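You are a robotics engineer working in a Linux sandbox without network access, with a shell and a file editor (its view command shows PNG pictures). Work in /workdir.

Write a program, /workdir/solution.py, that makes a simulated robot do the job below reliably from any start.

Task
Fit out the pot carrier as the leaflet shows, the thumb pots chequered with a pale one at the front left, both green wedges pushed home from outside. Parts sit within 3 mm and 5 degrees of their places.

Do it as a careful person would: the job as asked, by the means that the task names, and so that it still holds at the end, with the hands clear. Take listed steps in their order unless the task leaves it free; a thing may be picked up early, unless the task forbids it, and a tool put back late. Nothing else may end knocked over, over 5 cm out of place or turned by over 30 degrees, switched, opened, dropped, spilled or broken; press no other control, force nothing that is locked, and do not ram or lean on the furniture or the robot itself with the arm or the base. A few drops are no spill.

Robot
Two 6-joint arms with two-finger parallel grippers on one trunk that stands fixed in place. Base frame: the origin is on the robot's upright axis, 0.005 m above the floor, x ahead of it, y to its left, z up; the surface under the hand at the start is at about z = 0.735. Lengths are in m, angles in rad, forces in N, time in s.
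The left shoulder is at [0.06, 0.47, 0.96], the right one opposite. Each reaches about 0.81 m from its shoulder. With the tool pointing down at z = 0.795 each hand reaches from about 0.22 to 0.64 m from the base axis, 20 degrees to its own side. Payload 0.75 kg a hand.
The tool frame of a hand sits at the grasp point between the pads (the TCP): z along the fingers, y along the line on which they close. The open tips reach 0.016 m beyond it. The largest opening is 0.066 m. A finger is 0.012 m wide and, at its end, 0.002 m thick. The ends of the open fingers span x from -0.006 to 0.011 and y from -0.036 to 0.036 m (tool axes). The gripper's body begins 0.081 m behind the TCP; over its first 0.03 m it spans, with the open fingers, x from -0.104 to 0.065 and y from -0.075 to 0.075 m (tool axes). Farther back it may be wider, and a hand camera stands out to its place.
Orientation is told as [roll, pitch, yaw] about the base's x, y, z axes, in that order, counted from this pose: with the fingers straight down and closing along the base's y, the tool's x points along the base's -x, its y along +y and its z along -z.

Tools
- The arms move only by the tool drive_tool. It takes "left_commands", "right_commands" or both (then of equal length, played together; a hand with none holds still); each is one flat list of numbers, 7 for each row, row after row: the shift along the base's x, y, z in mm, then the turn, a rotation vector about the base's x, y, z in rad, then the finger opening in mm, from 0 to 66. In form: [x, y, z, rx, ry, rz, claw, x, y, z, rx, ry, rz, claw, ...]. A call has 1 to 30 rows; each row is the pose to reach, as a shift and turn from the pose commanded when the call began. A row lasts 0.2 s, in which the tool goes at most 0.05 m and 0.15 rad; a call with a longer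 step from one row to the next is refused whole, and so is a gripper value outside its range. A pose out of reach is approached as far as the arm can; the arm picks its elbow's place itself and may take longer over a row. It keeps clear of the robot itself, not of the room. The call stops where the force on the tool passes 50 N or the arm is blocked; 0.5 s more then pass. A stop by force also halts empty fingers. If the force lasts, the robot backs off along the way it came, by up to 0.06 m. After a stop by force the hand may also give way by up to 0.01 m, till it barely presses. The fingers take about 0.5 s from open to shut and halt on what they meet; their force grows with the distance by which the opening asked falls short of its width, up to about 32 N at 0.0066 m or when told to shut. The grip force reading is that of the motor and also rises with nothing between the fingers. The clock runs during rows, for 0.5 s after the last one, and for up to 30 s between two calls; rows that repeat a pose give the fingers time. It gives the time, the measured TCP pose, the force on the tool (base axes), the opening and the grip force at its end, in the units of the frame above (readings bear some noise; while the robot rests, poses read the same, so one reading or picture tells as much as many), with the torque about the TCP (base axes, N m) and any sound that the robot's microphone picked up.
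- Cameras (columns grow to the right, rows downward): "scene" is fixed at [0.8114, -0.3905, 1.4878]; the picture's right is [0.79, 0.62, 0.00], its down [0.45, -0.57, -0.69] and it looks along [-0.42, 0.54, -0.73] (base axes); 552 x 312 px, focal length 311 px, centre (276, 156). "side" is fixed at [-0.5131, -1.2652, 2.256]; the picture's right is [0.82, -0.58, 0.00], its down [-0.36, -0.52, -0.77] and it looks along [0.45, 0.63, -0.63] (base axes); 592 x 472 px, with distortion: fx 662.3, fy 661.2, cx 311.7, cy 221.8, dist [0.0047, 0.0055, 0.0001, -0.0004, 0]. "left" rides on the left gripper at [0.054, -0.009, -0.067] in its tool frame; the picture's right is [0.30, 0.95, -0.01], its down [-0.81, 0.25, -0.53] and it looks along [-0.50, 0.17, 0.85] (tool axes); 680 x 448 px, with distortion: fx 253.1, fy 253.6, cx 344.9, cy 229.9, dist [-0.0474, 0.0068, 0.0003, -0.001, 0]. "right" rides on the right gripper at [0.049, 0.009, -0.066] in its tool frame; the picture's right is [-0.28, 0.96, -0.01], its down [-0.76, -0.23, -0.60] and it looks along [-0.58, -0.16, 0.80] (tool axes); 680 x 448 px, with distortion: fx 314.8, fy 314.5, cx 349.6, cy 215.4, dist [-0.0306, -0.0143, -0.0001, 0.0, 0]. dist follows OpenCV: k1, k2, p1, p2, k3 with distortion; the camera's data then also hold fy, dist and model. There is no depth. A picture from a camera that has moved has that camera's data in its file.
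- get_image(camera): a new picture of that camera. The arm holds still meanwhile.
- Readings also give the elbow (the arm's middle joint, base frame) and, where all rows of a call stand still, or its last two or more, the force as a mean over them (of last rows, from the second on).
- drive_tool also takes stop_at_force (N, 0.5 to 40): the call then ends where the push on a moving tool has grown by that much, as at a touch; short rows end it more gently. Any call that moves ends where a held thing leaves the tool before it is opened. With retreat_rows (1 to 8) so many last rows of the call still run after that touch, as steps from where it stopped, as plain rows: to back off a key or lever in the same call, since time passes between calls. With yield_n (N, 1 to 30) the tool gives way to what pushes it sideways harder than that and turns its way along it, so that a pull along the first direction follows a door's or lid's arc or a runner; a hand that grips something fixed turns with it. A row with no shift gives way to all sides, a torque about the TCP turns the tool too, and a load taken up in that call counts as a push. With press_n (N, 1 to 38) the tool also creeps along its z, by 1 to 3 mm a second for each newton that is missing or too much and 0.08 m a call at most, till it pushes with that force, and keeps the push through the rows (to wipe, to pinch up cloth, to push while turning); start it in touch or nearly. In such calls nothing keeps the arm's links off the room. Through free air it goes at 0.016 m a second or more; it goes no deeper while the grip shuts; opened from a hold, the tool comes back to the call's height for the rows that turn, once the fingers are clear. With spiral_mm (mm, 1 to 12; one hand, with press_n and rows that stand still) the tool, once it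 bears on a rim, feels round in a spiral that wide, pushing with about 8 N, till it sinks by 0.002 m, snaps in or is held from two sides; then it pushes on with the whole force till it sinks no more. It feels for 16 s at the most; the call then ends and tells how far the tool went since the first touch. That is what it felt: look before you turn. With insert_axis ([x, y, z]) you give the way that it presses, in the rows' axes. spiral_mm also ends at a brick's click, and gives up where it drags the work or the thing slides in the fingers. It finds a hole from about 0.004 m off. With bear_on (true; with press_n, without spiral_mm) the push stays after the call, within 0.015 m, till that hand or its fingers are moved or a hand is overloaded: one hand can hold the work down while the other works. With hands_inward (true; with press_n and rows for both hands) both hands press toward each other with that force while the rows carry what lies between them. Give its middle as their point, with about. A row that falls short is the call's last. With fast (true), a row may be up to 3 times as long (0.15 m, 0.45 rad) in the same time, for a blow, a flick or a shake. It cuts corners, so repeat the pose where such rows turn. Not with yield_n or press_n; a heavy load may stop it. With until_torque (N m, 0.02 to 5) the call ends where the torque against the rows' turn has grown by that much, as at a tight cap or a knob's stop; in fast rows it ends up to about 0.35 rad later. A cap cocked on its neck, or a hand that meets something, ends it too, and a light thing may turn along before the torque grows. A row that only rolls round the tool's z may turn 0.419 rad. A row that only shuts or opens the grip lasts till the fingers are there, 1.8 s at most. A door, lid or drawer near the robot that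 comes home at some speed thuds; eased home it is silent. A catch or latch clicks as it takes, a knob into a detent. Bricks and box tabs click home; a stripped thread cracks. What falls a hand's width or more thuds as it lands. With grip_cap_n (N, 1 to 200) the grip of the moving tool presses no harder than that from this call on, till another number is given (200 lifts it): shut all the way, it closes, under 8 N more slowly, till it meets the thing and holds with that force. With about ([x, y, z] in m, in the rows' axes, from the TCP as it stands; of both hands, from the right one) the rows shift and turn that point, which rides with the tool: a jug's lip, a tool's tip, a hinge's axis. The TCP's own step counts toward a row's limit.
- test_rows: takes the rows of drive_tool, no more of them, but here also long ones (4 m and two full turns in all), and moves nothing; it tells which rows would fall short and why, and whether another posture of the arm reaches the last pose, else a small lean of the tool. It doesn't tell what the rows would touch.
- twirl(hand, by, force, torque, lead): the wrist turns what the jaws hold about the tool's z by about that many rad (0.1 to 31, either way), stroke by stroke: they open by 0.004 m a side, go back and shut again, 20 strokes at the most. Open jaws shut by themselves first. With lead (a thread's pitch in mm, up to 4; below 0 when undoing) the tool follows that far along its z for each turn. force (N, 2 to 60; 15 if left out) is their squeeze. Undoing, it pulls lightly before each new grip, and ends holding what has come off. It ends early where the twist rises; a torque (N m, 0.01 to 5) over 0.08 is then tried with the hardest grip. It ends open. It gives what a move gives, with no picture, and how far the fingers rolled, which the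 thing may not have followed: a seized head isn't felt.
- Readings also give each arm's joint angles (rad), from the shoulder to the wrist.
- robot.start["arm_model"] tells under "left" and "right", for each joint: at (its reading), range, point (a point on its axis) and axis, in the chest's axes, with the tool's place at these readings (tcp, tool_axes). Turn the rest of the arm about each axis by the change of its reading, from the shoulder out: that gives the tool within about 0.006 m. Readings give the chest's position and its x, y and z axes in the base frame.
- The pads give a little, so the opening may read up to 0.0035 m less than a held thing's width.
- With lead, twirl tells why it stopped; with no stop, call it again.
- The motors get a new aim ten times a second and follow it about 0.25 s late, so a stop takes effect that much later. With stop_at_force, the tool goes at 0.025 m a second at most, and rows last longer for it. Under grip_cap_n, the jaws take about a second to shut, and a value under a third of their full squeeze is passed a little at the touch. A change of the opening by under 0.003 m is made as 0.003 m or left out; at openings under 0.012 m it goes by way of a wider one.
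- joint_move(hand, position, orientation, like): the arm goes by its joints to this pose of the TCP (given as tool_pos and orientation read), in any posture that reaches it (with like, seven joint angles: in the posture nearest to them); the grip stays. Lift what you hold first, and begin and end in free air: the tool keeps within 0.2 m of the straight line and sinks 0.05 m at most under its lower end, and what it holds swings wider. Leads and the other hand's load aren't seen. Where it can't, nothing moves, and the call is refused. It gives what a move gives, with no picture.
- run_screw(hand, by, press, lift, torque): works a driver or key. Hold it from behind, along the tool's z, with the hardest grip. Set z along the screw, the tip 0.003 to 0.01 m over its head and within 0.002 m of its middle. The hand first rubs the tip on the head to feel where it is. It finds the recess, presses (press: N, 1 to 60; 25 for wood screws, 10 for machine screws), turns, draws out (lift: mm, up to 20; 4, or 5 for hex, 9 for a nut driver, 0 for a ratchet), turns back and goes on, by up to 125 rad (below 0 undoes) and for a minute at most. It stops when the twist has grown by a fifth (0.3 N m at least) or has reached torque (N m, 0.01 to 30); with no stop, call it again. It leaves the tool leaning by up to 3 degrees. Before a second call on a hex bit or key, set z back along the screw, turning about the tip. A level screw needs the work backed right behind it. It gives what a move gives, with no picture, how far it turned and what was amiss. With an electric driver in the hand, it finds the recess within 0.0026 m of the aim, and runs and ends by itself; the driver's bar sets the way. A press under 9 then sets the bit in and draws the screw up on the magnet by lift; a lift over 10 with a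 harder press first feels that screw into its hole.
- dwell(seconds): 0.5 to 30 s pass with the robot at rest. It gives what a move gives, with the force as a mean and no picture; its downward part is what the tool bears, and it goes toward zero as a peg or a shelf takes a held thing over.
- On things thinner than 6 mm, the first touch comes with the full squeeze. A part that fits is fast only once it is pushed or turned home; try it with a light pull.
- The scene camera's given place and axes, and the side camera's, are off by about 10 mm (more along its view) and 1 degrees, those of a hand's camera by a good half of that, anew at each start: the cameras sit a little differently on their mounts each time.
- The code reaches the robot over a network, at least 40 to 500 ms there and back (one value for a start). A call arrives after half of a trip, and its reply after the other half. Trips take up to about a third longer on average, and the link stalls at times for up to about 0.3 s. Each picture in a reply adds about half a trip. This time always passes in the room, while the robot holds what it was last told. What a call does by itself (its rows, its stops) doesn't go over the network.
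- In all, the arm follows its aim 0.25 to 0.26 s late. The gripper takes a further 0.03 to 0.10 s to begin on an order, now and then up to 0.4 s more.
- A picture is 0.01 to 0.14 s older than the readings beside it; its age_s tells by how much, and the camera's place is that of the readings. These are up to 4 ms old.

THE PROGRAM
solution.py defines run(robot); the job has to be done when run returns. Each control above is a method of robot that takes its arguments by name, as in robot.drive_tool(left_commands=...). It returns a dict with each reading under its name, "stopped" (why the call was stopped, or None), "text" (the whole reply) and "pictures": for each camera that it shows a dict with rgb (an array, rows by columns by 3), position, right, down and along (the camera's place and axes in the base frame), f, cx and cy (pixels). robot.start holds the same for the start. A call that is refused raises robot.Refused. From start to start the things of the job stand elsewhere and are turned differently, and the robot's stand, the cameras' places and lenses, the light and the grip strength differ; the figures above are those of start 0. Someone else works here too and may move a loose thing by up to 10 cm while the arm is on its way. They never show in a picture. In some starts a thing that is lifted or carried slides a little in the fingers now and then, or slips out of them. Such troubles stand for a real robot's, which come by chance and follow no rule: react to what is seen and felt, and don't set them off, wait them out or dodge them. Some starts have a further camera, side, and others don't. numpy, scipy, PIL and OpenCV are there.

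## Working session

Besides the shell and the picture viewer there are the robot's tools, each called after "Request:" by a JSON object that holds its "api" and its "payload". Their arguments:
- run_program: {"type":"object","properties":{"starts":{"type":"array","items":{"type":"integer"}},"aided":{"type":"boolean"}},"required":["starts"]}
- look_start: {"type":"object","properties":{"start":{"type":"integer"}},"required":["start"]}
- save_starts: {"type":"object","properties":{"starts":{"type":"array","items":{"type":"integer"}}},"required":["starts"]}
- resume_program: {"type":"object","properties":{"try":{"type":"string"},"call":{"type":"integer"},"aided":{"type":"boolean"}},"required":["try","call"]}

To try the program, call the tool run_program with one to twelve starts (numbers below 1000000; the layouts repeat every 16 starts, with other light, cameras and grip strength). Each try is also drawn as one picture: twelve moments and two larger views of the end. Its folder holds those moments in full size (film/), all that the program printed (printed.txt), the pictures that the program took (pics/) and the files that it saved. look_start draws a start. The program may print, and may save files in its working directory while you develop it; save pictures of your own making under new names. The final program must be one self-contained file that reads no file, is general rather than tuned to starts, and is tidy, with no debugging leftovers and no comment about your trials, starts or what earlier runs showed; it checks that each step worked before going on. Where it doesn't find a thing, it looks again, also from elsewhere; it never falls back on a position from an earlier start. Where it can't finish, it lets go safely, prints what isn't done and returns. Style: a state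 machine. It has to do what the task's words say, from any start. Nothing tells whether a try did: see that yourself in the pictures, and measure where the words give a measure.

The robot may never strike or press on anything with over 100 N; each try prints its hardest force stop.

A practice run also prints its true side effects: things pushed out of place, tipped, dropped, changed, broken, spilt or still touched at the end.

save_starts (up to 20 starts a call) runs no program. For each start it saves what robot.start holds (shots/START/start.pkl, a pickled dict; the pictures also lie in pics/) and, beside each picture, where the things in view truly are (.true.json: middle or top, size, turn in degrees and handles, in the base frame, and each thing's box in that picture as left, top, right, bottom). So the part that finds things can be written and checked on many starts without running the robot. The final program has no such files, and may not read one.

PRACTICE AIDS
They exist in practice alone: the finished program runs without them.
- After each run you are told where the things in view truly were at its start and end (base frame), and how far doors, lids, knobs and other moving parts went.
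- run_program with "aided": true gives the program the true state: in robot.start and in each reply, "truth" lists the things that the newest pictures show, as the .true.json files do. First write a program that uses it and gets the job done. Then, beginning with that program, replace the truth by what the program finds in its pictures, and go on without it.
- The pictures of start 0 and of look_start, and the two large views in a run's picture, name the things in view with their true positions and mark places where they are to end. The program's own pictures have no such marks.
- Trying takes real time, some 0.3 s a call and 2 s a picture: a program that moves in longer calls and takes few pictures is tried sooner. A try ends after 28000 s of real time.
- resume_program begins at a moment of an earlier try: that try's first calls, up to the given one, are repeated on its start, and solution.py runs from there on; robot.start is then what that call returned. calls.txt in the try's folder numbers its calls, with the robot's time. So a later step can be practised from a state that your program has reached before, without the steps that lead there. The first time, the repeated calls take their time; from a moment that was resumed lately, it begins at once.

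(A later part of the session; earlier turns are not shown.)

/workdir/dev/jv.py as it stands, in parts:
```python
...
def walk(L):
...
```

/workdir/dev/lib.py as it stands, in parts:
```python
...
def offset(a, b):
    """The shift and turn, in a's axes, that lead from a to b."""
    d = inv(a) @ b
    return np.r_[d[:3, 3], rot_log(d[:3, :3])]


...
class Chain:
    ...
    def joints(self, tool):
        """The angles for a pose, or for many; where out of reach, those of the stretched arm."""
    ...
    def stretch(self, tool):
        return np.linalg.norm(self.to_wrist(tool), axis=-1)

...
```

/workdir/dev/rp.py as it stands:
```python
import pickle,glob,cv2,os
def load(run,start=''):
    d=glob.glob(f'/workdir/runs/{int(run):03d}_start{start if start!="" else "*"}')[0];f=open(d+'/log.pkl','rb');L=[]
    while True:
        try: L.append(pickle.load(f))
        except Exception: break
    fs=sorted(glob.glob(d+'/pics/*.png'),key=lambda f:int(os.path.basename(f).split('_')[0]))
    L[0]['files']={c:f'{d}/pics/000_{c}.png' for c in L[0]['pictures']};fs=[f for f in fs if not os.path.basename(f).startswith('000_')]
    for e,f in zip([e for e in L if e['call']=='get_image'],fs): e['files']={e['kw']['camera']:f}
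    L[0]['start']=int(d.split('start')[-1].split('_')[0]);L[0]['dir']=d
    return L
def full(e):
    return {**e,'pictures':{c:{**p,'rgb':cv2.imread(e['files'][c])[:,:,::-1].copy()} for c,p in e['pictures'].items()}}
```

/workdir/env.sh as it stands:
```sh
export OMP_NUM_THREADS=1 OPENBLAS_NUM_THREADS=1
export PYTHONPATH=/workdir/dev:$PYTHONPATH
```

```bash
cd /workdir && . env.sh && ls runs | tail -10 && cat dev/jv.py dev/tt.py dev/hooks.py dev/rec.py dev/x_drop.py dev/skip.py; cat runs/024_start99/printed.txt
```

```text
023_start94
023_start95
024_start100
024_start101
024_start102
024_start103
024_start96
024_start97
024_start98
024_start99
# jv.py run start from to : joint-space aims and readings
import sys
from rp import *
from lib import *
np.set_printoptions(precision=0,suppress=True,linewidth=200)
def walk(L):
    ch={h:Chain(L[0],h) for h in HANDS};aim={h:read_pose(L[0],h) for h in HANDS};t=0
    for e in L[1:]:
        if e['call']!='drive_tool': continue
        for h in HANDS:
            if h+'_commands' not in e['kw']: continue
            R=np.reshape(e['kw'][h+'_commands'],(-1,7));A=[aim[h]]+[pose(aim[h][:3,3]+r[:3]*MM,Rotation.from_rotvec(r[3:6]).as_matrix()@aim[h][:3,:3]) for r in R]
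            rd=read_pose(e,h);short=bool(e['stopped'] or 'out of reach' in e['text']);aim[h]=rd if short else A[-1]
            yield e,h,ch[h],A,rd,short
if __name__=='__main__':
    L=load(sys.argv[1],sys.argv[2])
    for e,h,c,A,rd,short in walk(L):
        if int(sys.argv[3])<=e['n']<=int(sys.argv[4]):
            q=c.joints(rd);print(e['n'],h[0],len(A)-1,'t%.1f'%e['time'],'q',q*1000,'aim-q',(c.joints(A[-1])-q)*1000,'F',np.array(e[h+'_wrist_force']),e['text'][:150] if short else '')
# tt.py run start name from to : truth of things with that name where it changes, with gaps
import sys,rp
L=rp.load(sys.argv[1],sys.argv[2]);last={}
for e in L[int(sys.argv[4]):int(sys.argv[5])+1]:
    for i,t in enumerate(t for t in e.get('truth',[]) if sys.argv[3] in t['name']):
        v=(t['centre'],t['yaw'],t['tilt'])
        if last.get(i)!=v: print(e['n'],i,*v,'gap %.1f %.1f'%(e['left_finger_gap']*1e3,e['right_finger_gap']*1e3) if 'left_finger_gap' in e else '')
        last[i]=v


# ---- dev hooks (logging only)
import pickle as _pk2, time as _tm2
_LOG = open('trace.txt', 'w'); _SN = open('snaps.pkl', 'wb'); _F = []
def _say(*a): print(REC.n, *a, file=_LOG, flush=True)
def _wrap(cls, name, before=None, after=None):
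    f = getattr(cls, name)
    def g(self, *a, **k):
        if before: before(self, *a, **k)
        r = f(self, *a, **k)
        if after: after(self, r, *a, **k)
        return r
    setattr(cls, name, g)
def _err(part, seat, scale):
    m = pose(part.solid.middle * scale); e = offset(seat.nearest(part.place, scale) @ m, part.place @ m)
    return '[%.1f %.1f %.1f | %.1f %.1f %.1f]' % (*e[:3] / MM, *e[3:] / DEG)
def _after_look(self, p, hand, *focus, wide=False, second=None):
    sc = self.scene; F = _F[0]
    fit = [b for b in sc.bodies if b.fits and b.fits[0].picture.n >= p.n]
    s = ' '.join('%s%s%s' % (b.kind[:2], '' if b.seen else '!', ','.join('%s%.0f/%d' % (f.picture.hand.name[0] if second else '', 100 * f.share, f.count) for f in b.fits)) for b in fit if b in focus or not b.seen or b.kind == 'stand' and not wide)
    m = F.move
    if m and m.part in focus:
        if F.state in ('approach', 'grip'):
            e = offset(m.grip.tool(m.part.place, m.slack) @ pose(PINCH), m.hand.place @ pose(PINCH)); s += ' tool[%.1f %.1f %.1f | %.1f %.1f %.1f]' % (*e[:3] / MM, *e[3:] / DEG)
        elif m.seat: s += ' ' + _err(m.part, m.seat, sc.scale)
        if m.part.parent is m.hand:
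            e = offset(pose(PINCH), m.part.local @ m.grip.local @ pose(PINCH)); s += ' in[%.1f %.1f %.1f | %.1f %.1f %.1f] gap %.1f' % (*e[:3] / MM, *e[3:] / DEG, m.hand.gap / MM)
        if F.carrier in focus: s += ' car %.1f %.1f %.1f' % (*F.carrier.place[:2, 3] / MM, yaw_of(F.carrier.place) / DEG)
    _say('  look', hand.name[0], s)
    for n, h in ((p.n, hand), (p.n + 1, second))[:2 if second else 1]: _pk2.dump(dict(n=n, scale=sc.scale, camera=h.camera.place, hands={h.name: (h.place, h.gap) for h in sc.hands.values()}, table_z=sc.table_z, bodies=[(b.kind, b.place, b in fit and b.seen) for b in sc.bodies]), _SN); _SN.flush()
_wrap(Arm, 'snap', after=lambda s, p: setattr(p, 'n', REC.n))
_wrap(Eyes, 'look', after=_after_look)
_wrap(Fitter, '__init__', after=lambda s, *a: _F.append(s))
def _state(name):
    def before(s):
        s.state = name; m = s.move
        _say(name.upper().replace('APPROACH', 'PICK'), *([s.seat and s.seat.name, '->', m.seat.name, m.hand.name, 'at', m.part.place[:3, 3].round(3), 'x %.0f tilt %.0f slack %.0f open %.0f' % (m.grip.point[0] / MM, np.arccos(np.clip(-m.grip.local[2, 2], -1, 1)) / DEG, m.slack / DEG, m.opening / MM)] if name == 'approach' else []), 'cpu %.0f' % _tm2.process_time())
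        if name in ('choose', 'finish', 'recover'):
            try: _pk2.dump(_plain(s), open('scene%04d.pkl' % REC.n, 'wb'))
            except Exception as e: _say('dump failed', e)
    return before
def _plain(s):
    sc = s.scene; g = sc.ground
    return dict(scale=sc.scale, table=sc.table.local, ground=dict(height=g.height.astype(np.float16), seen_past=g.seen_past, wall=g.wall),
                hands={n: dict(errors=h.errors, read=h.read, gap=h.gap, mount=h.camera.local, hue=h.table_hue) for n, h in sc.hands.items()},
                bodies=[(b.kind, b.place, getattr(b.parent, 'kind', None) or b.parent.name, b.shades, next((t.name for t in s.seats if t.part is b), None)) for b in sc.bodies], done=[t.name for t in s.done])
for _s in State:
    if hasattr(Fitter, _s.value): _wrap(Fitter, _s.value, before=_state(_s.value))
_wrap(Fitter, 'after_trouble', before=lambda s, st, t: _say('TROUBLE', t))
_wrap(Scene, '_fit_as_moved', after=lambda s, r, b, *a: r and _say('   moved', b.kind[:2], (r.step[:3] / MM).round(1), (r.step[3:6] / DEG).round(1)))
_wrap(Eyes, 'go_see', after=lambda s, r, h, *a, **k: r or _say('NOTE no viewpoint', h.name))
_wrap(Fitter, 'replan_put', before=lambda s: setattr(s, '_was', s.move.seat), after=lambda s, r: s._was is s.move.seat or _say('NOTE aside'))
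_wrap(Fitter, 'look_closer', before=lambda s, h, t, *a: _say('NOTE closer', t.name, _err(t.part, t, s.scene.scale)))


# ---- dev recorder
import pickle as _pk, time as _tm, traceback as _tb
np.set_printoptions(suppress=True, linewidth=200)
class _Rec:
    def __init__(s, robot):
        s.r = robot; s.start = robot.start; s.Refused = robot.Refused; s.f = open('log.pkl', 'wb'); s.n = 0; s.wall = 0
        s.put('start', {}, robot.start)
    def put(s, name, kw, r):
        e = {k: v for k, v in r.items() if k != 'pictures'}
        e['pictures'] = {c: {k: v for k, v in p.items() if k != 'rgb'} for c, p in r.get('pictures', {}).items()}
        e.update(call=name, kw=kw, n=s.n); _pk.dump(e, s.f); s.f.flush()
    def __getattr__(s, name):
        def f(**kw):
            t = _tm.time(); s.n += 1; r = getattr(s.r, name)(**kw); s.wall += _tm.time() - t; s.put(name, kw, r); return r
        return f
_run = run
def run(robot):
    global REC
    REC = _Rec(robot); t = _tm.time()
    try: _run(REC)
    except Exception: print(_tb.format_exc()[-1500:])
    print('calls', REC.n, 'wall %.0f robot %.0f cpu %.0f' % (_tm.time() - t, REC.wall, _tm.process_time()))

# ---- dev: drop each part once on its way
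_steps = leaflet_steps
def leaflet_steps(c):
    s = _steps(c); s[5].dropped = s[6].dropped = True; return [s[k] for k in (0, 1, 4, 5, 6, 7, 8)]
_carry = Fitter.carry
def _carry2(s):
    m = s.move
    if m.seat is not s.seat or hasattr(s.seat, 'dropped'): return _carry(s)
    s.seat.dropped = True
    rnd = np.random.default_rng(int(abs(m.hand.q[0]) * 1e6))
    way = s.arm._way_to(s.arm.above(s.tool_for(m.seat.entry + 0.018)))
    if not way: return _carry(s)
    s.arm.follow(way[:1 + int(len(way) * rnd.uniform(0, 0.5))])
    _say('NOTE drop', m.part.kind, m.part.place[:3, 3].round(3))
    s.arm.set_claw(OPEN); s.arm.set_claw(0)
    raise Trouble('dropped')
Fitter.carry = _carry2

# ---- dev: skip seats that fail, to learn about the later steps
_choose = Fitter.choose
def _choose2(s):
    s.troubles = 0
    while True:
        seat = next((t for t in s.seats if t not in s.done), None)
        if seat is None: return _choose(s)
        seat.visits = getattr(seat, 'visits', 0) + 1
        r = _choose(s) if seat.visits < 9 and seat.tries < 6 else State.FINISH
        if r is not State.FINISH: return r
        _say('NOTE skip', seat.name); print('skip', seat.name); s.seats.remove(seat); s.searches = 0
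        if seat.kind == 'handle': return State.FINISH
        COUNTS[seat.kind] = len(s.scene.of_kind(seat.kind))
Fitter.choose = _choose2
carry: the left arm was stopped on its way
recover: the short divider is not in the fingers
lift: the short divider is not in the fingers
enter: the arm doesn't hold the sign steady
carry: the arm doesn't bring the sign to its place
carry: the left arm was stopped on its way
recover: the sign is not in the fingers
grip: the sign has moved
grip: the sign has moved
hand_over: the other hand can't take the sign over
hand_over: the other hand can't take the sign over
hand_over: the other hand can't take the sign over
hand_over: the other hand can't take the sign over
hand_over: the other hand can't take the sign over
There is no way left to fit the sign.
Not done: sign, pale pot 1 at the front, pale pot 2 at the back, pale pot 3 at the front, pale pot 4 at the back, dark pot 1 at the back, dark pot 2 at the front, dark pot 3 at the back, dark pot 4 at the front, handle, left wedge, right wedge
calls 445 wall 1085 robot 749 cpu 239
```

```bash
cd /workdir && . env.sh && awk '$1>=285 && $1<=445' runs/024_start99/trace.txt | cut -c1-170 | head -90; python3 dev/jv.py 24 99 300 330 | cut -c1-200
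```

```text
285 CHECK cpu 77
287   look l cal93/420,r87/420 shl89/347,r98/156 [0.3 -0.3 -0.4 | 0.2 0.1 0.2] car 501.2 207.7 78.2
287 CHOOSE cpu 77
287 PICK sign -> sign left at [0.303 0.489 0.74 ] x 0 tilt 30 slack 0 open 30 cpu 77
292   look l si86/232 tool[68.9 4.5 -118.7 | -2.5 0.7 0.8]
293 GRIP cpu 77
294    moved si [ 0.1  0.6 -0.8] [-0.2  0.   0. ]
294   look l st99/204 si89/366 tool[17.7 -1.0 -30.8 | -0.3 -0.1 -0.0]
296   look l st98/252 si93/360 tool[-0.1 -1.4 -0.1 | 0.1 0.1 0.1]
298   look l st99/245 si93/360 tool[-0.0 -1.3 0.2 | 0.3 -0.0 0.3]
299 LIFT cpu 78
301   look l si90/166 [234.1 323.3 34.5 | 0.3 0.1 5.0] in[-0.4 -0.1 -0.4 | -0.0 0.4 -0.2] gap 3.0
301 CARRY cpu 78
304   look l ca92/420 si95/162 [-2.1 6.1 150.3 | -3.0 0.6 1.3] in[-0.6 -0.1 0.1 | -0.1 0.5 -0.0] gap 3.0 car 501.4 207.9 78.2
308   look l cal95/387,r90/420 sil97/162,r98/110 [-4.1 9.0 61.2 | 2.3 1.3 -0.2] in[-0.5 -0.2 -0.2 | 0.1 -0.4 0.3] gap 3.0 car 501.4 207.8 78.2
311   look l cal95/407,r89/420 sil98/162,r93/112 [-0.2 7.6 57.9 | 1.8 0.2 -0.3] in[-0.6 -0.2 -0.2 | 0.1 -0.3 0.3] gap 3.0 car 501.4 207.8 78.2
314   look l cal96/404,r88/420 sil98/161,r98/112 [0.1 5.6 54.9 | 1.4 -0.1 -0.0] in[-0.6 -0.2 -0.3 | 0.2 -0.2 0.3] gap 3.0 car 501.4 207.7 78.2
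317   look l cal94/402,r90/420 sil98/160,r97/113 [0.4 5.2 54.9 | 1.2 -0.2 -0.0] in[-0.6 -0.2 -0.3 | 0.2 -0.2 0.3] gap 3.0 car 501.4 207.8 78.2
317 ENTER cpu 79
324   look l cal94/420,r88/420 sil98/160,r99/109 [1.1 4.7 39.6 | 1.3 -0.1 -0.3] in[-0.6 -0.2 -0.1 | 0.3 -0.3 0.4] gap 3.0 car 501.4 207.8 78.2
327   look l cal94/415,r88/420 sil98/160,r99/108 [0.5 1.1 36.2 | -0.1 0.0 -0.2] in[-0.6 -0.2 -0.2 | 0.3 -0.3 0.4] gap 3.0 car 501.5 207.8 78.2
333   look l cal94/420,r88/420 sil98/160,r97/108 [-0.0 6.5 42.9 | 1.7 -0.2 0.2] in[-0.6 -0.2 -0.2 | 0.4 -0.3 0.5] gap 3.0 car 501.4 207.8 78.2
337 TROUBLE the arm doesn't hold the sign steady
337 RECOVER cpu 80
341   look l ca92/368 si97/160 [6.8 20.7 184.0 | 5.5 -1.9 0.7] in[-0.6 -0.2 -0.2 | 0.4 -0.3 0.5] gap 3.0 car 501.5 207.9 78.2
341 CARRY cpu 81
343   look l ca93/358 si98/160 [4.5 10.1 185.7 | 3.4 -1.2 -0.0] in[-0.6 -0.2 -0.2 | 0.3 -0.3 0.5] gap 3.0 car 501.5 207.9 78.2
348   look l cal96/402,r93/420 sil99/160,r97/121 [-0.2 7.8 61.4 | 2.4 0.2 -0.9] in[-0.6 -0.2 -0.1 | 0.4 -0.3 0.5] gap 3.0 car 501.5 207.9 78.2
351   look l cal96/397,r93/420 sil98/160,r98/120 [-0.2 6.3 56.7 | 1.6 0.2 -0.1] in[-0.7 -0.2 -0.1 | 0.4 -0.4 0.5] gap 3.0 car 501.5 207.9 78.2
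354   look l cal96/403,r93/420 sil98/160,r99/120 [0.9 6.1 55.8 | 1.3 -0.2 -0.0] in[-0.6 -0.2 -0.2 | 0.4 -0.3 0.5] gap 3.0 car 501.4 207.9 78.2
357   look l cal95/394,r93/420 sil98/160,r99/121 [0.9 6.3 56.5 | 1.3 -0.1 -0.1] in[-0.6 -0.2 -0.2 | 0.4 -0.4 0.6] gap 3.0 car 501.5 207.8 78.2
357 TROUBLE the arm doesn't bring the sign to its place
357 RECOVER cpu 82
361   look l ca93/353 si98/160 [4.8 16.0 179.9 | 4.3 -1.2 0.4] in[-0.6 -0.2 -0.1 | 0.4 -0.4 0.6] gap 3.0 car 501.5 207.9 78.2
361 CARRY cpu 82
361 NOTE aside
363   look l si94/160 [-3.8 -0.9 177.1 | -2.7 2.7 -4.1] in[-0.6 -0.2 -0.2 | 0.4 -0.4 0.6] gap 3.0 car 501.5 207.9 78.2
365 TROUBLE the left arm was stopped on its way
365 RECOVER cpu 83
367 TROUBLE the sign is not in the fingers
367 RECOVER cpu 83
367 CHOOSE cpu 83
367 SEARCH cpu 83
369   look l 
371    moved we [ 2.5  0.5 -0.1] [0.1 0.  1.7]
371   look l 
373   look l 
376   look l 
376 CHOOSE cpu 86
376 PICK sign -> sign left at [0.34  0.386 0.737] x 0 tilt 100 slack 0 open 66 cpu 89
378   look l si96/175 tool[63.8 9.8 -168.6 | -0.7 -0.4 0.1]
379 GRIP cpu 90
380   look l si94/420 tool[10.6 0.3 -30.1 | -1.1 0.1 0.2]
382   look l si97/335 tool[-0.5 0.0 -0.4 | -1.1 -0.4 -0.1]
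383 LIFT cpu 90
385   look l si95/312 [-115.7 -275.7 9.0 | 68.7 47.2 55.6] in[1.0 0.1 -0.0 | 1.8 0.1 0.3] gap 58.6
385 CARRY cpu 90
385 HAND_OVER cpu 90
387   look l si89/318 [172.6 -222.5 284.1 | 29.1 28.5 53.0] in[0.9 0.1 0.0 | 1.8 0.2 0.3] gap 58.6
391   look r sir83/336,l85/322 [171.6 -222.0 284.5 | 29.0 28.3 53.3]
392 GRIP cpu 91
393    moved si [ 0.6 -7.1 -9.8] [-8.4 -0.5 -0.1]
393   look r si92/276 tool[-10.1 -4.1 -47.0 | 9.4 -1.6 -0.3]
393 TROUBLE the sign has moved
393 RECOVER cpu 91
396    moved si [-0.7  5.5 10.3] [8.2 0.6 0.1]
396   look l ca91/41 si88/335 [171.7 -222.5 284.7 | 28.7 28.2 53.3] in[0.8 0.2 0.1 | 2.0 0.6 0.3] gap 58.6 car 501.5 207.7 78.2
396 CARRY cpu 91
396 HAND_OVER cpu 91
399    moved si [0.2 0.9 0.5] [ 0.9 -0.5  0.9]
399   look l si98/309 [-357.5 161.6 250.3 | 19.5 -26.9 -15.3] in[1.5 0.2 -0.4 | 2.8 -0.3 0.8] gap 58.6
402   look r sir81/344,l98/335 [-357.9 161.5 252.0 | 19.5 -26.8 -15.4]
403 GRIP cpu 92
404    moved si [ 2.   6.  -3.2] [ 6.4 -2.1  0.3]
404   look r si78/362 tool[-14.2 2.4 -33.0 | 6.3 1.5 0.6]
406    moved si [-2.7 -1.7  9.3] [-4.   1.5 -0.2]
406   look r si73/362 tool[-12.7 -3.9 -13.9 | -3.8 -1.6 0.5]
408   look r si80/277 tool[-10.7 3.6 -22.6 | 13.0 1.0 -0.1]
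408 TROUBLE the sign has moved
408 RECOVER cpu 93
410    moved si [ -0.2 -16.7  -1.5] [-15.4   1.7  -0.2]
410   look l ca80/32 si98/329 [-357.0 161.9 250.4 | 19.5 -26.9 -15.3] in[1.6 0.2 -0.4 | 2.8 -0.3 0.7] gap 58.6 car 501.5 207.7 78.2
410 CARRY cpu 93
410 HAND_OVER cpu 93
413   look l si97/335 [-252.7 171.4 279.2 | 0.2 -44.0 -78.5] in[1.5 0.2 -0.4 | 2.7 -0.4 0.7] gap 58.6
416   look r sir91/347,l97/335 [-252.5 171.8 279.7 | 0.3 -43.9 -78.6]
417 GRIP cpu 94
418    moved si [-4.1 -3.4 -0.5] [-3.7  3.8 -1. ]
418   look r si92/366 tool[-17.4 -0.5 -27.0 | -3.6 -4.3 -1.2]
420   look r si94/192 tool[0.4 -1.4 -0.6 | -0.7 2.7 0.4]
300 l 5 t536.9 q [-378.   45. 2489.  680.  881.  853.] aim-q [ -5.  20.  -1.  10. -13. -22.] F [-0.  0. -4.] 
302 l 30 t543.9 q [ -326.   817.   708.  -413.  1627. -1487.] aim-q [  2. -63. 125. -10. -98.  35.] F [-8.  2. -2.] 
303 l 3 t545.1 q [ -319.   923.   533.  -501.  1665. -1728.] aim-q [  -2. -101.  186.   -1. -123.   58.] F [ 2. -0. -0.] 
305 r 30 t552.3 q [1104.  899.  727. -576. 1029.  195.] aim-q [  6. -16.  40. -38. -22.  50.] F [0. 4. 2.] 
306 l 8 t554.5 q [ -319.   871.   932.  -514.  1296. -1492.] aim-q [ -5. -69.  93. -16. -83.  47.] F [ 8. -3. -2.] 
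309 l 2 t556.4 q [ -320.   880.   930.  -533.  1299. -1486.] aim-q [ -1. -34.  91. -22. -77.  46.] F [ 0. -0.  1.] 
312 l 2 t558.4 q [ -320.   880.   944.  -538.  1293. -1488.] aim-q [ -2. -33.  76. -20. -71.  41.] F [1. 0. 0.] 
315 l 2 t560.2 q [ -320.   883.   937.  -539.  1300. -1491.] aim-q [ -3. -33.  80. -17. -73.  40.] F [-3.  1.  0.] 
318 l 9 t563.3 q [ -316.   902.   946.  -538.  1277. -1475.] aim-q [ -6. -32.  82. -22. -78.  42.] F [-1. -1.  1.] 
319 l 9 t565.8 q [ -321.   899.   951.  -544.  1273. -1474.] aim-q [ -5. -28.  78. -21. -74.  40.] F [1. 0. 2.] 
320 l 9 t568.3 q [ -320.   908.   947.  -539.  1285. -1475.] aim-q [ -5. -33.  81. -25. -83.  39.] F [-2.  0.  2.] 
321 l 9 t570.7 q [ -318.   901.   951.  -545.  1273. -1481.] aim-q [ -7. -30.  78. -22. -77.  45.] F [ 1. -0.  1.] 
322 l 9 t573.2 q [ -320.   899.   957.  -544.  1269. -1468.] aim-q [ -6. -26.  72. -21. -70.  37.] F [ 1. -0.  2.] 
325 l 9 t576.3 q [ -319.   912.   945.  -543.  1292. -1482.] aim-q [ -6. -36.  83. -22. -85.  43.] F [-4.  1.  1.] 
328 l 9 t579.5 q [ -319.   901.   952.  -545.  1276. -1477.] aim-q [ -6. -26.  75. -21. -74.  41.] F [ 0. -0.  1.] 
329 l 9 t581.9 q [ -318.   907.   946.  -547.  1281. -1478.] aim-q [ -6. -29.  81. -19. -77.  43.] F [ 1. -0.  2.] 
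330 l 9 t584.4 q [ -320.   912.   940.  -541.  1287. -1478.] aim-q [ -5. -36.  87. -23. -85.  45.] F [-2.  1.  1.] 
```

```bash
cd /workdir && . env.sh && sed -n '/^class Chain/,/^class [A-BD-Z]/p' src/a_geom.py | head -120; cat dev/rp.py; cat dev/t_one.py
```

```text
import pickle,glob,cv2,os
def load(run,start=''):
    d=glob.glob(f'/workdir/runs/{int(run):03d}_start{start if start!="" else "*"}')[0];f=open(d+'/log.pkl','rb');L=[]
    while True:
        try: L.append(pickle.load(f))
        except Exception: break
    fs=sorted(glob.glob(d+'/pics/*.png'),key=lambda f:int(os.path.basename(f).split('_')[0]))
    L[0]['files']={c:f'{d}/pics/000_{c}.png' for c in L[0]['pictures']};fs=[f for f in fs if not os.path.basename(f).startswith('000_')]
    for e,f in zip([e for e in L if e['call']=='get_image'],fs): e['files']={e['kw']['camera']:f}
    L[0]['start']=int(d.split('start')[-1].split('_')[0]);L[0]['dir']=d
    return L
def full(e):
    return {**e,'pictures':{c:{**p,'rgb':cv2.imread(e['files'][c])[:,:,::-1].copy()} for c,p in e['pictures'].items()}}
# t_one.py run start n : plan the next move from a dumped scene
from t_plan import *
def load_scene(run,s,n):
    d=pickle.load(open(glob.glob(f'/workdir/runs/{int(run):03d}_start{s}/scene{int(n):04d}.pkl')[0],'rb'));sc=from_plain(int(s),d)
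    seat=[t for t in leaflet_steps(sc.of_kind('carrier')[0]) if t.name not in d['done']][0]
    sh=[np.median(b.shades) for b in sc.of_kind('pot') if b.shades];mid=(max(sh)+min(sh))/2
    return sc,seat,[b for b in sc.of_kind(seat.kind) if b.seat in(None,seat.name) and (seat.pale is None or (np.median(b.shades)>mid)==seat.pale)]
if __name__=='__main__':
  sc,seat,parts=load_scene(*sys.argv[1:4])
  for k in range(3):
    t=time.time();c,m=plan_move(sc,parts,seat);print(seat.name,round(c,1),'%.1fs'%(time.time()-t))
    if not m: break
    T=m.seat.places(sc.scale)[m.twin];print(' ',m.part.kind,m.hand.name,m.seat.name,m.purpose,(m.grip.point/MM).round(),m.grip.local[:3,2].round(2),(offset(m.part.place,T)*1000).round())
    if m.seat is seat: break
    m.part.local=inv(m.part.parent.place)@T
```

```bash
cd /workdir && . env.sh && grep -n "class Chain" src/*; awk '/^class Chain/{f=1} f' src/a_geom.py src/b_parts.py src/d_world.py | head -110
```

```text
src/b_parts.py:138:class Chain:
class Chain:
    """Waist, shoulder, elbow and a roll-pitch-roll wrist."""

    def __init__(self, start, hand):
        model = start["arm_model"][hand]
        self.shoulder = np.add(start["chest position"], model["point"][1])
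        low, high = np.array(model["range"])[[0, 1, 3, 4, 5, 6]].T
        self.low, self.high = low + JOINT_MARGINS, high - JOINT_MARGINS

    def links(self, q):
        """Each joint's axis and a point on it, and the tool's pose."""
        waist = rot_z(q[0])
        fore = waist @ rot_y(q[1] + q[2])
        rolled = fore @ rot_z(q[3])
        tool = rolled @ rot_y(q[4]) @ rot_z(q[5])
        elbow = self.shoulder + waist @ rot_y(q[1] + UPPER_BEND)[:, 2] * UPPER_ARM
        wrist = elbow + fore[:, 2] * FOREARM
        axes = np.array([UP, waist[:, 1], waist[:, 1], fore[:, 2], rolled[:, 1], tool[:, 2]])
        points = np.array([self.shoulder, self.shoulder, elbow, wrist, wrist, wrist])
        return axes, points, pose(wrist + tool[:, 2] * WRIST_TO_TOOL, tool)

    def tool(self, q):
        return self.links(q)[2]

    def joints(self, tool):
        """The angles for a pose, or for many; where out of reach, those of the stretched arm."""
        x, y, z, place = tool.T[:, :3]
        ahead, left, up = ((place - z * WRIST_TO_TOOL).T - self.shoulder).T
        out, waist = np.hypot(ahead, left), np.arctan2(left, ahead)
        cos_elbow = (out ** 2 + up ** 2 - UPPER_ARM ** 2 - FOREARM ** 2) / (2 * UPPER_ARM * FOREARM)
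        elbow = np.arccos(np.clip(cos_elbow, -1, 1))
        upper = (np.arctan2(out, up)
                 - np.arctan2(FOREARM * np.sin(elbow), UPPER_ARM + FOREARM * np.cos(elbow)))
        cos_w, sin_w = np.cos(waist), np.sin(waist)
        cos_f, sin_f = np.cos(upper + elbow), np.sin(upper + elbow)
        x_on, y_on, z_on = ((v[0] * cos_w + v[1] * sin_w) * sin_f + v[2] * cos_f for v in (x, y, z))
        z_down = (z[0] * cos_w + z[1] * sin_w) * cos_f - z[2] * sin_f
        z_left = z[1] * cos_w - z[0] * sin_w
        return np.array([waist, upper - UPPER_BEND, elbow + UPPER_BEND, np.arctan2(z_left, z_down),
                         np.arctan2(np.hypot(z_left, z_down), z_on), np.arctan2(y_on, -x_on)]).T

    def to_wrist(self, tool):
        return tool[..., :3, 3] - tool[..., :3, 2] * WRIST_TO_TOOL - self.shoulder

    def stretch(self, tool):
        return np.linalg.norm(self.to_wrist(tool), axis=-1)

    def drawn_in(self, tool, most):
        return shifted(tool, -unit(self.to_wrist(tool)) * max(0, self.stretch(tool) - most))

    def within_reach(self, tool, most=FULL_STRETCH):
        """The pose, leaned outward and drawn in as far as is needed for the arm to get there."""
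        axis = np.cross(tool[:3, 2], unit(self.to_wrist(tool)))
        lean = (self.stretch(tool) - most) / (WRIST_TO_TOOL * max(0.3, np.linalg.norm(axis)))
        tool = pose(tool[:3, 3], rot_exp(unit(axis) * np.clip(lean, 0, 0.2)) @ tool[:3, :3])
        return self.tool(np.clip(self.joints(self.drawn_in(tool, most)), self.low, self.high))

    def strain(self, tool, spare=0.0):
        """Zero for an easy pose, more for an awkward one, infinite for one out of reach."""
        stretch, q = self.stretch(tool), self.joints(tool)
        _, shoulder, _, roll, pitch, spin = q.T
        fine = ((stretch > 0.19) & (stretch < FULL_STRETCH - 0.004 + spare) & (pitch > 0.25)
                & (abs(roll) < 2) & ((q > self.low) & (q < self.high)).all(-1))
        excess = [(stretch - 0.55) / 0.04, (shoulder - 1.13) / 0.05, (abs(spin) - 1.7) / 1.2,
                  (0.8 - pitch) / 0.35 * np.sqrt(1 + 2 * abs(roll)), (pitch - 1.8) / 0.3]
        return (np.maximum(excess, 0) ** 2).sum(0) + np.where(fine, 0, np.inf)

    def shapes(self, tool, gap):
        """The fingers, the palm and the forearm."""
        axes, points, _ = self.links(self.joints(tool))
        forearm = np.array([np.cross(axes[2], axes[3]), axes[2], axes[3]]).T
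        return finger_shapes(tool, gap) + [Shape(PALM, tool), Shape(LINK, pose(points[2], forearm))]


# ---------------------------------------------------------------- what is known of the scene

def doubt(shift, turn):
    """Covariance of a pose from standard deviations in mm and degrees."""
    return np.diag(np.r_[np.ones(3) * shift * MM, np.ones(3) * turn * DEG] ** 2)


def in_own_axes(spread, place):
    """A covariance that is given along the outer axes, told in a pose's own."""
    turn = adjoint(pose(rot=place[:3, :3].T))
    return turn @ spread @ turn.T


class Body:
    """A thing whose pose is kept relative to what it rests on or is held by."""

    def __init__(self, kind, parent, local, slots):
        self.kind, self.parent, self.local, self.slots = kind, parent, local, slots
        self.sightings = self.misses = 0
        self.seen, self.fits, self.askew = None, [], False
        self.shades, self.keyhole_vote, self.failed_holds = [], 0.0, []

    @property
    def solid(self):
        return SOLIDS[self.kind]

    @property
    def place(self):
        return self.local if self.parent is None else self.parent.place @ self.local

    def motion(self, size):
        """How the body moves in the base frame with each number of the filter's state."""
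        out = np.zeros((6, size)) if self.parent is None else self.parent.motion(size)
        out[:, self.slots] += adjoint(self.place)
        return out
```

```bash
cd /workdir && . env.sh && grep -n "FULL_STRETCH\b.*=\|UPPER_ARM.*=\|JOINT_MARGINS =" src/*.py; cat > dev/jv2.py <<'E'
# jv2.py run start from to : cartesian aim-reading and stretch
from jv import *
np.set_printoptions(precision=1,suppress=True,linewidth=200)
L=load(sys.argv[1],sys.argv[2])
for e,h,c,A,rd,short in walk(L):
    if int(sys.argv[3])<=e['n']<=int(sys.argv[4]):
        print(e['n'],h[0],len(A)-1,'stretch aim %.1f read %.1f'%(c.stretch(A[-1])*1e3,c.stretch(rd)*1e3),'read-aim',offset(A[-1],rd)*1000,'J',np.array(e[h+'_joint angles'])*1000, e['text'][:100] if short else '')
E
cd dev && python3 jv2.py 24 99 296 345
```

```text
src/b_parts.py:128:UPPER_ARM, UPPER_BEND = np.hypot(0.3, 0.06), np.arctan2(0.06, 0.3)
src/b_parts.py:129:FOREARM, WRIST_TO_TOOL, FULL_STRETCH = 0.3, 0.1997, 0.601
src/b_parts.py:130:JOINT_MARGINS = np.array([0.08, 0.02, 0.08, 0.08, 0.08, 0.08])
297 l 2 stretch aim 245.6 read 245.0 read-aim [  5.7   1.3  -7.7 -12.8   6.9  -6.5] J [ 384.  194.    0. 2506. -792.  764. -686.] 
299 l 4 stretch aim 245.6 read 245.1 read-aim [  5.7   1.5  -7.8 -13.3   5.   -5.6] J [ 382.  194.    0. 2506. -792.  763. -689.] 
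300 l 5 stretch aim 250.1 read 249.8 read-aim [ 3.2 -1.2 -3.4  0.7 -1.5  2.3] J [ 379.   45.    0. 2489. -681.  883. -852.] 
302 l 30 stretch aim 575.6 read 586.3 read-aim [ -0.1  -2.   -1.9 -43.1  -6.1  -7.9] J [ 326.  819.    0.  707.  414. 1627. 1487.] 
303 l 3 stretch aim 585.5 read 597.4 read-aim [ -2.5  -3.7   1.4 -46.7  -8.4 -19.9] J [ 319.  920.    0.  539.  501. 1662. 1726.] 
305 r 30 stretch aim 581.6 read 584.8 read-aim [ -1.2   0.2   0.9 -21.4  10.8 -13.6] J [1105.  901.    0.  724. -576. 1030.  194.] 
306 l 8 stretch aim 554.8 read 565.5 read-aim [ -8.5   0.9   9.8 -61.1  -5.6 -35.1] J [ 319.  873.    0.  929.  515. 1297. 1491.] 
309 l 2 stretch aim 555.3 read 565.7 read-aim [  1.5  -4.2  -5.7 -29.3  -8.7 -12.2] J [ 319.  881.    0.  930.  536. 1299. 1484.] 
312 l 2 stretch aim 555.4 read 564.2 read-aim [ -0.5  -2.   -3.3 -33.7  -8.8 -15. ] J [ 319.  881.    0.  942.  538. 1293. 1485.] 
315 l 2 stretch aim 555.8 read 565.0 read-aim [ -0.2  -2.6  -4.1 -32.3  -5.6 -14.7] J [ 319.  885.    0.  937.  541. 1300. 1489.] 
318 l 9 stretch aim 554.4 read 563.9 read-aim [ -1.7  -2.8  -5.8 -34.   -8.3 -15.6] J [ 316.  902.    0.  946.  538. 1276. 1475.] 
319 l 9 stretch aim 554.4 read 563.4 read-aim [ -0.4  -2.9  -6.4 -30.9  -7.8 -12.9] J [ 319.  902.    0.  948.  545. 1274. 1473.] 
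320 l 9 stretch aim 554.3 read 563.8 read-aim [ -1.6  -1.3  -4.9 -40.9 -10.6 -11.4] J [ 319.  908.    0.  948.  541. 1283. 1473.] 
321 l 9 stretch aim 554.3 read 563.5 read-aim [ -1.5  -2.5  -6.3 -33.6  -8.1 -18.9] J [ 318.  904.    0.  948.  546. 1274. 1480.] 
322 l 9 stretch aim 554.3 read 562.8 read-aim [ -0.9  -2.6  -6.3 -29.3  -8.  -11.6] J [ 319.  902.    0.  953.  546. 1271. 1468.] 
325 l 9 stretch aim 554.4 read 564.1 read-aim [ -2.   -1.1  -4.5 -43.1  -7.9 -17.5] J [ 319.  911.    0.  948.  543. 1290. 1480.] 
328 l 9 stretch aim 554.5 read 563.3 read-aim [ -0.6  -2.6  -6.8 -30.8  -7.8 -15.2] J [ 318.  902.    0.  951.  546. 1276. 1475.] 
329 l 9 stretch aim 554.6 read 564.0 read-aim [ -0.2  -3.3  -7.1 -30.5  -5.5 -16.3] J [ 319.  908.    0.  948.  546. 1281. 1477.] 
330 l 9 stretch aim 554.6 read 564.6 read-aim [ -1.3  -2.   -4.7 -40.5  -8.5 -16.4] J [ 319.  911.    0.  942.  541. 1285. 1477.] 
331 l 9 stretch aim 554.6 read 563.0 read-aim [ -1.1  -2.3  -6.1 -30.9  -8.4 -16.6] J [ 318.  897.    0.  953.  548. 1269. 1471.] 
334 l 9 stretch aim 554.8 read 564.1 read-aim [ -1.6  -1.3  -5.  -40.  -10.1 -17.2] J [ 319.  911.    0.  944.  543. 1292. 1478.] 
335 l 9 stretch aim 554.7 read 564.6 read-aim [ -1.2  -3.1  -6.3 -33.9  -8.9 -13.9] J [ 318.  909.    0.  941.  545. 1283. 1475.] 
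336 l 9 stretch aim 554.7 read 564.1 read-aim [ -1.5  -2.   -5.4 -37.2  -8.1 -15.5] J [ 319.  906.    0.  946.  548. 1279. 1475.] 
337 l 9 stretch aim 554.7 read 564.2 read-aim [ -1.3  -2.3  -6.  -36.6  -6.1 -13.6] J [ 318.  906.    0.  944.  548. 1281. 1473.] 
338 l 2 stretch aim 559.0 read 567.7 read-aim [-13.    3.7  13.9 -65.7  -8.  -35.8] J [ 318.  901.    0.  909.  548. 1299. 1487.] 
339 l 6 stretch aim 581.2 read 592.5 read-aim [-10.3  -1.5  11.9 -64.1 -10.3 -29.5] J [ 319.  834.    0.  623.  541. 1543. 1655.] 
340 r 30 stretch aim 365.2 read 373.5 read-aim [ -5.3   2.7  -7.1  -8.4  -4.5 -12.1] J [ 298. -374.    0. 2009.  -65. 1532.  316.] 
342 l 3 stretch aim 580.3 read 591.9 read-aim [ -7.1  -4.   11.5 -56.   -2.5 -27.8] J [ 319.  822.    0.  625.  534. 1587. 1665.] 
344 r 30 stretch aim 576.2 read 577.0 read-aim [ -3.4  -0.8  -1.4 -21.5   5.7  -9.8] J [1251.  927.    0.  817. -956. 1052.  792.] 
345 r 1 stretch aim 572.5 read 572.5 read-aim [ -2.9  -1.3  -0.9 -19.1   4.5  -8.9] J [1251.  955.    0.  860. -995. 1012.  862.] 
```

```bash
cd /workdir/dev && . ../env.sh && cat > lagstat.py <<'E'
from jv import *
import glob
np.set_printoptions(precision=0,suppress=True,linewidth=200)
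for d in sorted(glob.glob('/workdir/runs/02[234]_start*')):
    r,s=d.split('/')[-1].split('_start');L=load(r,s);Q=[];P=[];H=[]
    for e,h,c,A,rd,short in walk(L):
        if short: continue
        dq=(c.joints(A[-1])-c.joints(rd))*1000;Q.append(dq);P.append(np.linalg.norm(offset(A[-1],rd)[:3])*1000)
        if len(A)==10: H.append(dq)
    Q=np.abs(Q);H=np.abs(H)
    print(r,s,'hop p95',np.percentile(H,95,axis=0),'max',H.max(0),'shift p50 %.0f p99 %.0f max %.0f'%(*np.percentile(P,(50,99)),max(P)))
E
python3 lagstat.py
```

```text
022 80 hop p95 [ 9. 22. 23. 49. 47. 54.] max [10. 46. 34. 55. 49. 60.] shift p50 5 p99 25 max 28
022 81 hop p95 [10. 26. 50. 31. 49. 33.] max [13. 42. 81. 84. 54. 83.] shift p50 6 p99 26 max 31
022 82 hop p95 [10. 12. 25. 24. 49. 29.] max [12. 31. 28. 26. 57. 33.] shift p50 4 p99 27 max 33
022 83 hop p95 [11. 14. 21. 26. 53. 24.] max [13. 34. 25. 29. 60. 34.] shift p50 5 p99 23 max 26
022 84 hop p95 [ 9. 24. 44. 22. 60. 22.] max [15. 40. 52. 58. 74. 61.] shift p50 5 p99 26 max 28
022 85 hop p95 [10. 11. 16. 23. 36. 20.] max [11. 13. 17. 23. 37. 21.] shift p50 5 p99 22 max 25
022 86 hop p95 [15. 34. 39. 31. 56. 23.] max [17. 36. 45. 57. 66. 55.] shift p50 9 p99 23 max 28
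022 87 hop p95 [10. 19. 26. 38. 44. 41.] max [12. 46. 36. 45. 52. 49.] shift p50 5 p99 24 max 27
023 88 hop p95 [11. 20. 35. 21. 47. 26.] max [13. 33. 57. 29. 61. 33.] shift p50 5 p99 24 max 28
023 89 hop p95 [10. 15. 26. 39. 47. 41.] max [11. 33. 32. 46. 54. 49.] shift p50 5 p99 26 max 29
023 90 hop p95 [10. 19. 31. 44. 45. 41.] max [12. 21. 44. 64. 47. 61.] shift p50 5 p99 28 max 32
023 91 hop p95 [ 8. 20. 24. 42. 34. 45.] max [10. 39. 28. 52. 53. 52.] shift p50 4 p99 28 max 31
023 92 hop p95 [11. 30. 27. 41. 33. 47.] max [12. 42. 39. 47. 37. 56.] shift p50 5 p99 23 max 30
023 93 hop p95 [ 8. 22. 25. 49. 33. 50.] max [ 9. 36. 30. 54. 51. 55.] shift p50 5 p99 25 max 30
023 94 hop p95 [14. 27. 27. 45. 48. 49.] max [17. 40. 38. 55. 59. 60.] shift p50 5 p99 25 max 29
023 95 hop p95 [11. 20. 28. 43. 53. 46.] max [13. 32. 62. 47. 56. 51.] shift p50 5 p99 23 max 27
024 100 hop p95 [ 9. 28. 43. 25. 53. 22.] max [15. 42. 54. 30. 70. 43.] shift p50 5 p99 26 max 29
024 101 hop p95 [ 9. 18. 26. 33. 50. 37.] max [18. 49. 71. 40. 67. 44.] shift p50 5 p99 26 max 28
024 102 hop p95 [10. 21. 38. 34. 49. 28.] max [18. 35. 79. 38. 53. 44.] shift p50 5 p99 29 max 33
024 103 hop p95 [ 9. 20. 29. 44. 44. 46.] max [10. 48. 39. 50. 49. 52.] shift p50 4 p99 25 max 27
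024 96 hop p95 [11. 25. 24. 66. 39. 70.] max [ 13.  40.  26. 116.  56. 118.] shift p50 5 p99 25 max 30
024 97 hop p95 [11. 24. 41. 34. 49. 38.] max [ 24.  54.  48.  75.  77. 101.] shift p50 7 p99 31 max 34
024 98 hop p95 [11. 27. 59. 22. 36. 20.] max [13. 31. 73. 25. 41. 22.] shift p50 4 p99 19 max 23
024 99 hop p95 [19. 33. 83. 55. 83. 63.] max [19. 36. 87. 67. 85. 74.] shift p50 7 p99 20 max 22
```

```bash
cd /workdir && . env.sh && awk '$1>=417 && $1<=445' runs/024_start99/trace.txt | cut -c1-170 | head -30; echo; grep -n "PICK sign" runs/024_start98/trace.txt; cat runs/024_start98/printed.txt | head -20
```

```text
417 GRIP cpu 94
418    moved si [-4.1 -3.4 -0.5] [-3.7  3.8 -1. ]
418   look r si92/366 tool[-17.4 -0.5 -27.0 | -3.6 -4.3 -1.2]
420   look r si94/192 tool[0.4 -1.4 -0.6 | -0.7 2.7 0.4]
422   look r si96/192 tool[0.7 0.2 0.5 | 0.5 0.4 -0.3]
423 LIFT cpu 94
427   look r si95/76 [-252.9 171.0 277.9 | -3.6 -41.4 -80.7] in[-0.8 0.0 -0.3 | 0.0 -1.7 0.1] gap 3.0
427 CARRY cpu 94
427 HAND_OVER cpu 94
427 TROUBLE the other hand can't take the sign over
427 RECOVER cpu 96
428   look r ca90/420 si92/75 [-252.7 171.0 278.9 | -3.7 -41.6 -80.9] in[-0.8 0.0 -0.5 | 0.0 -1.9 0.2] gap 3.0 car 501.4 207.8 78.2
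428 CARRY cpu 96
428 HAND_OVER cpu 96
428 TROUBLE the other hand can't take the sign over
428 RECOVER cpu 97
429   look r ca90/420 si96/75 [-252.7 171.1 279.1 | -3.7 -41.7 -80.9] in[-0.8 0.0 -0.6 | 0.0 -1.9 0.2] gap 3.0 car 501.4 207.8 78.2
429 CARRY cpu 97
429 HAND_OVER cpu 97
429 TROUBLE the other hand can't take the sign over
429 RECOVER cpu 98
430   look r ca90/420 si94/75 [-252.7 171.1 279.2 | -3.7 -41.6 -81.0] in[-0.8 0.0 -0.6 | 0.0 -1.9 0.2] gap 3.0 car 501.4 207.8 78.2
430 CARRY cpu 99
430 HAND_OVER cpu 99
430 TROUBLE the other hand can't take the sign over
430 RECOVER cpu 100
431   look r ca90/420 si95/75 [-252.7 171.2 279.3 | -3.6 -41.6 -81.0] in[-0.8 0.0 -0.7 | 0.0 -1.9 0.2] gap 3.0 car 501.4 207.8 78.2
431 CARRY cpu 100
431 HAND_OVER cpu 100
431 TROUBLE the other hand can't take the sign over

141:287 PICK sign -> sign left at [0.292 0.512 0.75 ] x 0 tilt 0 slack 0 open 30 cpu 63
215:430 PICK sign -> sign left at [0.367 0.485 0.748] x 0 tilt 110 slack 0 open 66 cpu 86
enter: the sign has slid in the fingers
enter: the sign has slid in the fingers
carry: the left arm was stopped on its way
recover: the sign is not in the fingers
hand_over: the other hand can't take the sign over
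hand_over: the other hand can't take the sign over
hand_over: the other hand can't take the sign over
hand_over: the other hand can't take the sign over
hand_over: the other hand can't take the sign over
There is no way left to fit the sign.
Not done: sign, pale pot 1 at the front, pale pot 2 at the back, pale pot 3 at the front, pale pot 4 at the back, dark pot 1 at the back, dark pot 2 at the front, dark pot 3 at the back, dark pot 4 at the front, handle, left wedge, right wedge
calls 482 wall 1149 robot 823 cpu 229
```

```bash
cd /workdir && . env.sh && sed -n 141,212p runs/024_start98/trace.txt | sed -e 's/ car .*//' -e 's/ca[lr0-9,/]* //' -e 's/  look//' | cut -c1-150
```

```text
287 PICK sign -> sign left at [0.292 0.512 0.75 ] x 0 tilt 0 slack 0 open 30 cpu 63
291  l si67/258 tool[2.1 -0.7 -142.2 | 0.7 -1.1 0.6]
292 GRIP cpu 63
293  l st100/162 si90/350 tool[-1.1 2.9 -32.7 | 0.4 0.0 -0.0]
295  l st99/167 si91/362 tool[-0.4 2.4 -23.3 | -0.3 0.4 -0.3]
297  l st97/168 si90/362 tool[-0.1 1.1 -24.1 | -0.1 0.4 -0.2]
299  l st89/187 si65/362 tool[-0.2 -2.9 -1.4 | 0.2 0.4 -0.2]
301  l st94/268 si73/356 tool[0.7 -1.4 -0.4 | 0.2 0.2 -0.1]
302 LIFT cpu 64
304  l si89/242 [179.8 227.2 34.9 | 0.8 0.0 19.8] in[-0.6 -0.1 0.8 | -0.1 -0.0 -0.1] gap 2.7
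304 CARRY cpu 64
307  l si82/242 [-0.0 0.1 165.2 | -1.5 -1.5 -0.6] in[-0.5 -0.1 0.5 | -0.0 0.3 -0.1] gap 2.7
312    moved si [-1.5 -0.  -5.1] [ 0.   1.4 -0. ]
312  l sil89/239,r98/122 [-0.5 0.5 40.8 | -0.1 0.1 -0.4] in[-0.2 -0.0 5.9 | -0.2 0.9 0.1] gap 2.7
312 ENTER cpu 65
319    moved si [-6.   0.  -8.4] [-0.1  5.8 -0.2]
319  l sir77/111,l85/198 [-4.4 0.3 28.7 | 0.2 5.1 0.1] in[1.3 0.0 14.0 | 0.1 5.9 -0.1] gap 2.7
319 TROUBLE the sign has slid in the fingers
319 RECOVER cpu 65
324    moved si [3.3 0.  1.6] [ 0.  -2.9  0.1]
324  l si90/190 [-0.0 -0.3 175.5 | -0.8 2.2 0.7] in[0.2 0.0 12.6 | 0.0 3.0 -0.2] gap 2.7
324 CARRY cpu 65
326  l si79/196 [0.0 1.8 174.4 | 0.3 0.3 0.3] in[0.1 0.0 12.5 | 0.0 3.0 -0.2] gap 2.7
331  l sil86/195,r85/126 [-0.1 -0.5 48.8 | 0.1 0.0 -0.7] in[0.3 -0.0 12.4 | 0.2 2.9 -0.1] gap 2.7
331 ENTER cpu 66
336  l sil87/197,r87/126 [0.0 -0.2 35.5 | 0.1 -0.4 0.0] in[0.4 -0.1 12.0 | 0.4 2.6 -0.0] gap 2.7
339    moved si [-0.   0.  -0.3] [-0.   0.7 -0. ]
339  l sil93/194,r67/121 [0.5 2.3 30.1 | 0.5 1.9 0.1] in[0.6 -0.1 12.6 | 0.6 4.9 -0.1] gap 2.7
344    moved si [0.5 0.2 0.9] [-0.  -1.4 -0.1]
344  l sir93/126,l87/195 [-0.1 -1.3 36.4 | 0.1 -1.2 -0.3] in[0.6 -0.2 11.5 | 0.7 3.6 0.1] gap 2.7
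347    moved si [-7.7  0.1 -3.3] [-0.   7.8 -0. ]
347  l sir74/111,l80/193 [-2.6 2.6 27.7 | 0.9 5.3 0.1] in[2.7 -0.1 14.6 | 0.8 10.2 -0.1] gap 2.7
353    moved si [ 3.2 -0.1  3.2] [-0.2 -3.5 -0.2]
353  l sir95/125,l85/196 [2.9 -1.6 37.7 | -0.3 -3.2 -0.9] in[1.4 -0.2 11.7 | 1.0 6.8 0.2] gap 2.7
356  l sil84/195,r89/125 [2.2 -2.6 35.3 | -0.2 -0.3 -0.6] in[1.4 -0.2 11.9 | 1.2 6.5 0.2] gap 2.7
361    moved si [ 1.9  0.  -0.5] [-0.  -0.8 -0.1]
361  l sil89/195,r91/126 [1.9 -1.6 33.9 | -0.1 -0.3 -0.6] in[0.9 -0.2 11.8 | 1.3 6.2 0.3] gap 2.7
364    moved si [ 1.6  0.1 -0.6] [-0.  -0.4 -0. ]
364  l sil90/192,r77/119 [2.5 0.5 30.6 | 0.2 0.4 -0.3] in[0.6 -0.3 11.9 | 1.6 7.0 0.2] gap 2.7
369    moved si [ 0.3  0.1 -0.7] [-0.   1.2 -0.1]
369  l sil88/192,r89/126 [0.3 -1.4 33.9 | -0.3 1.6 -0.2] in[0.5 -0.3 12.2 | 1.8 8.5 0.2] gap 2.7
373  l sil87/192,r92/125 [-1.0 -2.2 35.0 | -0.2 -0.8 0.1] in[0.6 -0.4 12.1 | 2.0 7.7 0.2] gap 2.7
376  l sil89/194,r91/125 [0.8 -2.0 36.1 | -0.2 -0.4 0.1] in[0.8 -0.4 11.9 | 2.2 7.3 0.2] gap 2.7
379  l sil90/194,r40/125 [2.2 2.9 30.4 | 0.8 -0.5 0.5] in[0.7 -0.3 11.9 | 2.2 7.4 0.2] gap 2.7
386  l sil89/194,r90/125 [-1.4 -0.2 35.6 | 0.3 0.3 0.5] in[1.0 -0.4 11.7 | 2.2 7.6 0.2] gap 2.7
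390  l sil87/192,r92/125 [-0.8 -0.8 34.7 | 0.3 0.3 0.5] in[1.1 -0.4 11.6 | 2.2 7.8 0.2] gap 2.7
393    moved si [ 1.   0.1 -0.2] [-0.  -0.3 -0. ]
393  l sil88/192,r80/122 [-1.1 1.1 30.5 | 0.5 0.4 0.8] in[1.0 -0.4 11.8 | 2.4 7.9 0.2] gap 2.6
396  l sil91/192,r96/125 [0.4 -1.4 36.7 | 0.4 -0.2 0.2] in[1.1 -0.4 11.5 | 2.4 7.9 0.2] gap 2.7
401  l sil88/192,r92/125 [-0.3 -1.5 34.3 | 0.1 -0.1 -0.1] in[1.1 -0.3 11.5 | 2.3 7.8 0.2] gap 2.7
404    moved si [ 1.2  0.1 -0.4] [-0.  0.  0.]
404  l sil90/192,r76/119 [0.3 1.1 30.5 | 0.5 0.6 0.2] in[0.7 -0.4 11.7 | 2.5 8.5 0.1] gap 2.7
411  l sil88/191,r95/125 [-0.6 -1.5 35.3 | 0.1 0.1 -0.0] in[0.8 -0.4 11.5 | 2.5 8.5 0.1] gap 2.7
414    moved si [ 0.1  0.1 -0.2] [-0.   0.3 -0.1]
414  l sil90/191,r58/121 [1.4 1.5 30.0 | 0.8 -0.1 0.2] in[0.3 -0.3 12.2 | 2.5 8.4 0.2] gap 2.7
417    moved si [-10.2   0.2  -3.7] [-0.   8.8  0.2]
417  l sir76/105,l75/182 [-4.4 4.8 26.1 | 1.4 8.2 0.8] in[3.9 -0.2 15.5 | 2.5 16.8 -0.1] gap 2.7
417 TROUBLE the sign has slid in the fingers
417 RECOVER cpu 74
421    moved si [ 9.4 -0.   3.8] [ 0.1 -8.5 -0.3]
421  l si89/191 [4.4 2.5 176.9 | 1.1 -0.8 0.7] in[0.5 -0.1 13.4 | 2.5 8.4 0.1] gap 2.7
421 CARRY cpu 74
421 NOTE aside
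422 TROUBLE the left arm was stopped on its way
422 RECOVER cpu 74
422 TROUBLE the sign is not in the fingers
422 RECOVER cpu 74
422 CHOOSE cpu 74
422 SEARCH cpu 74
424  l 
426  l 
428  l 
```

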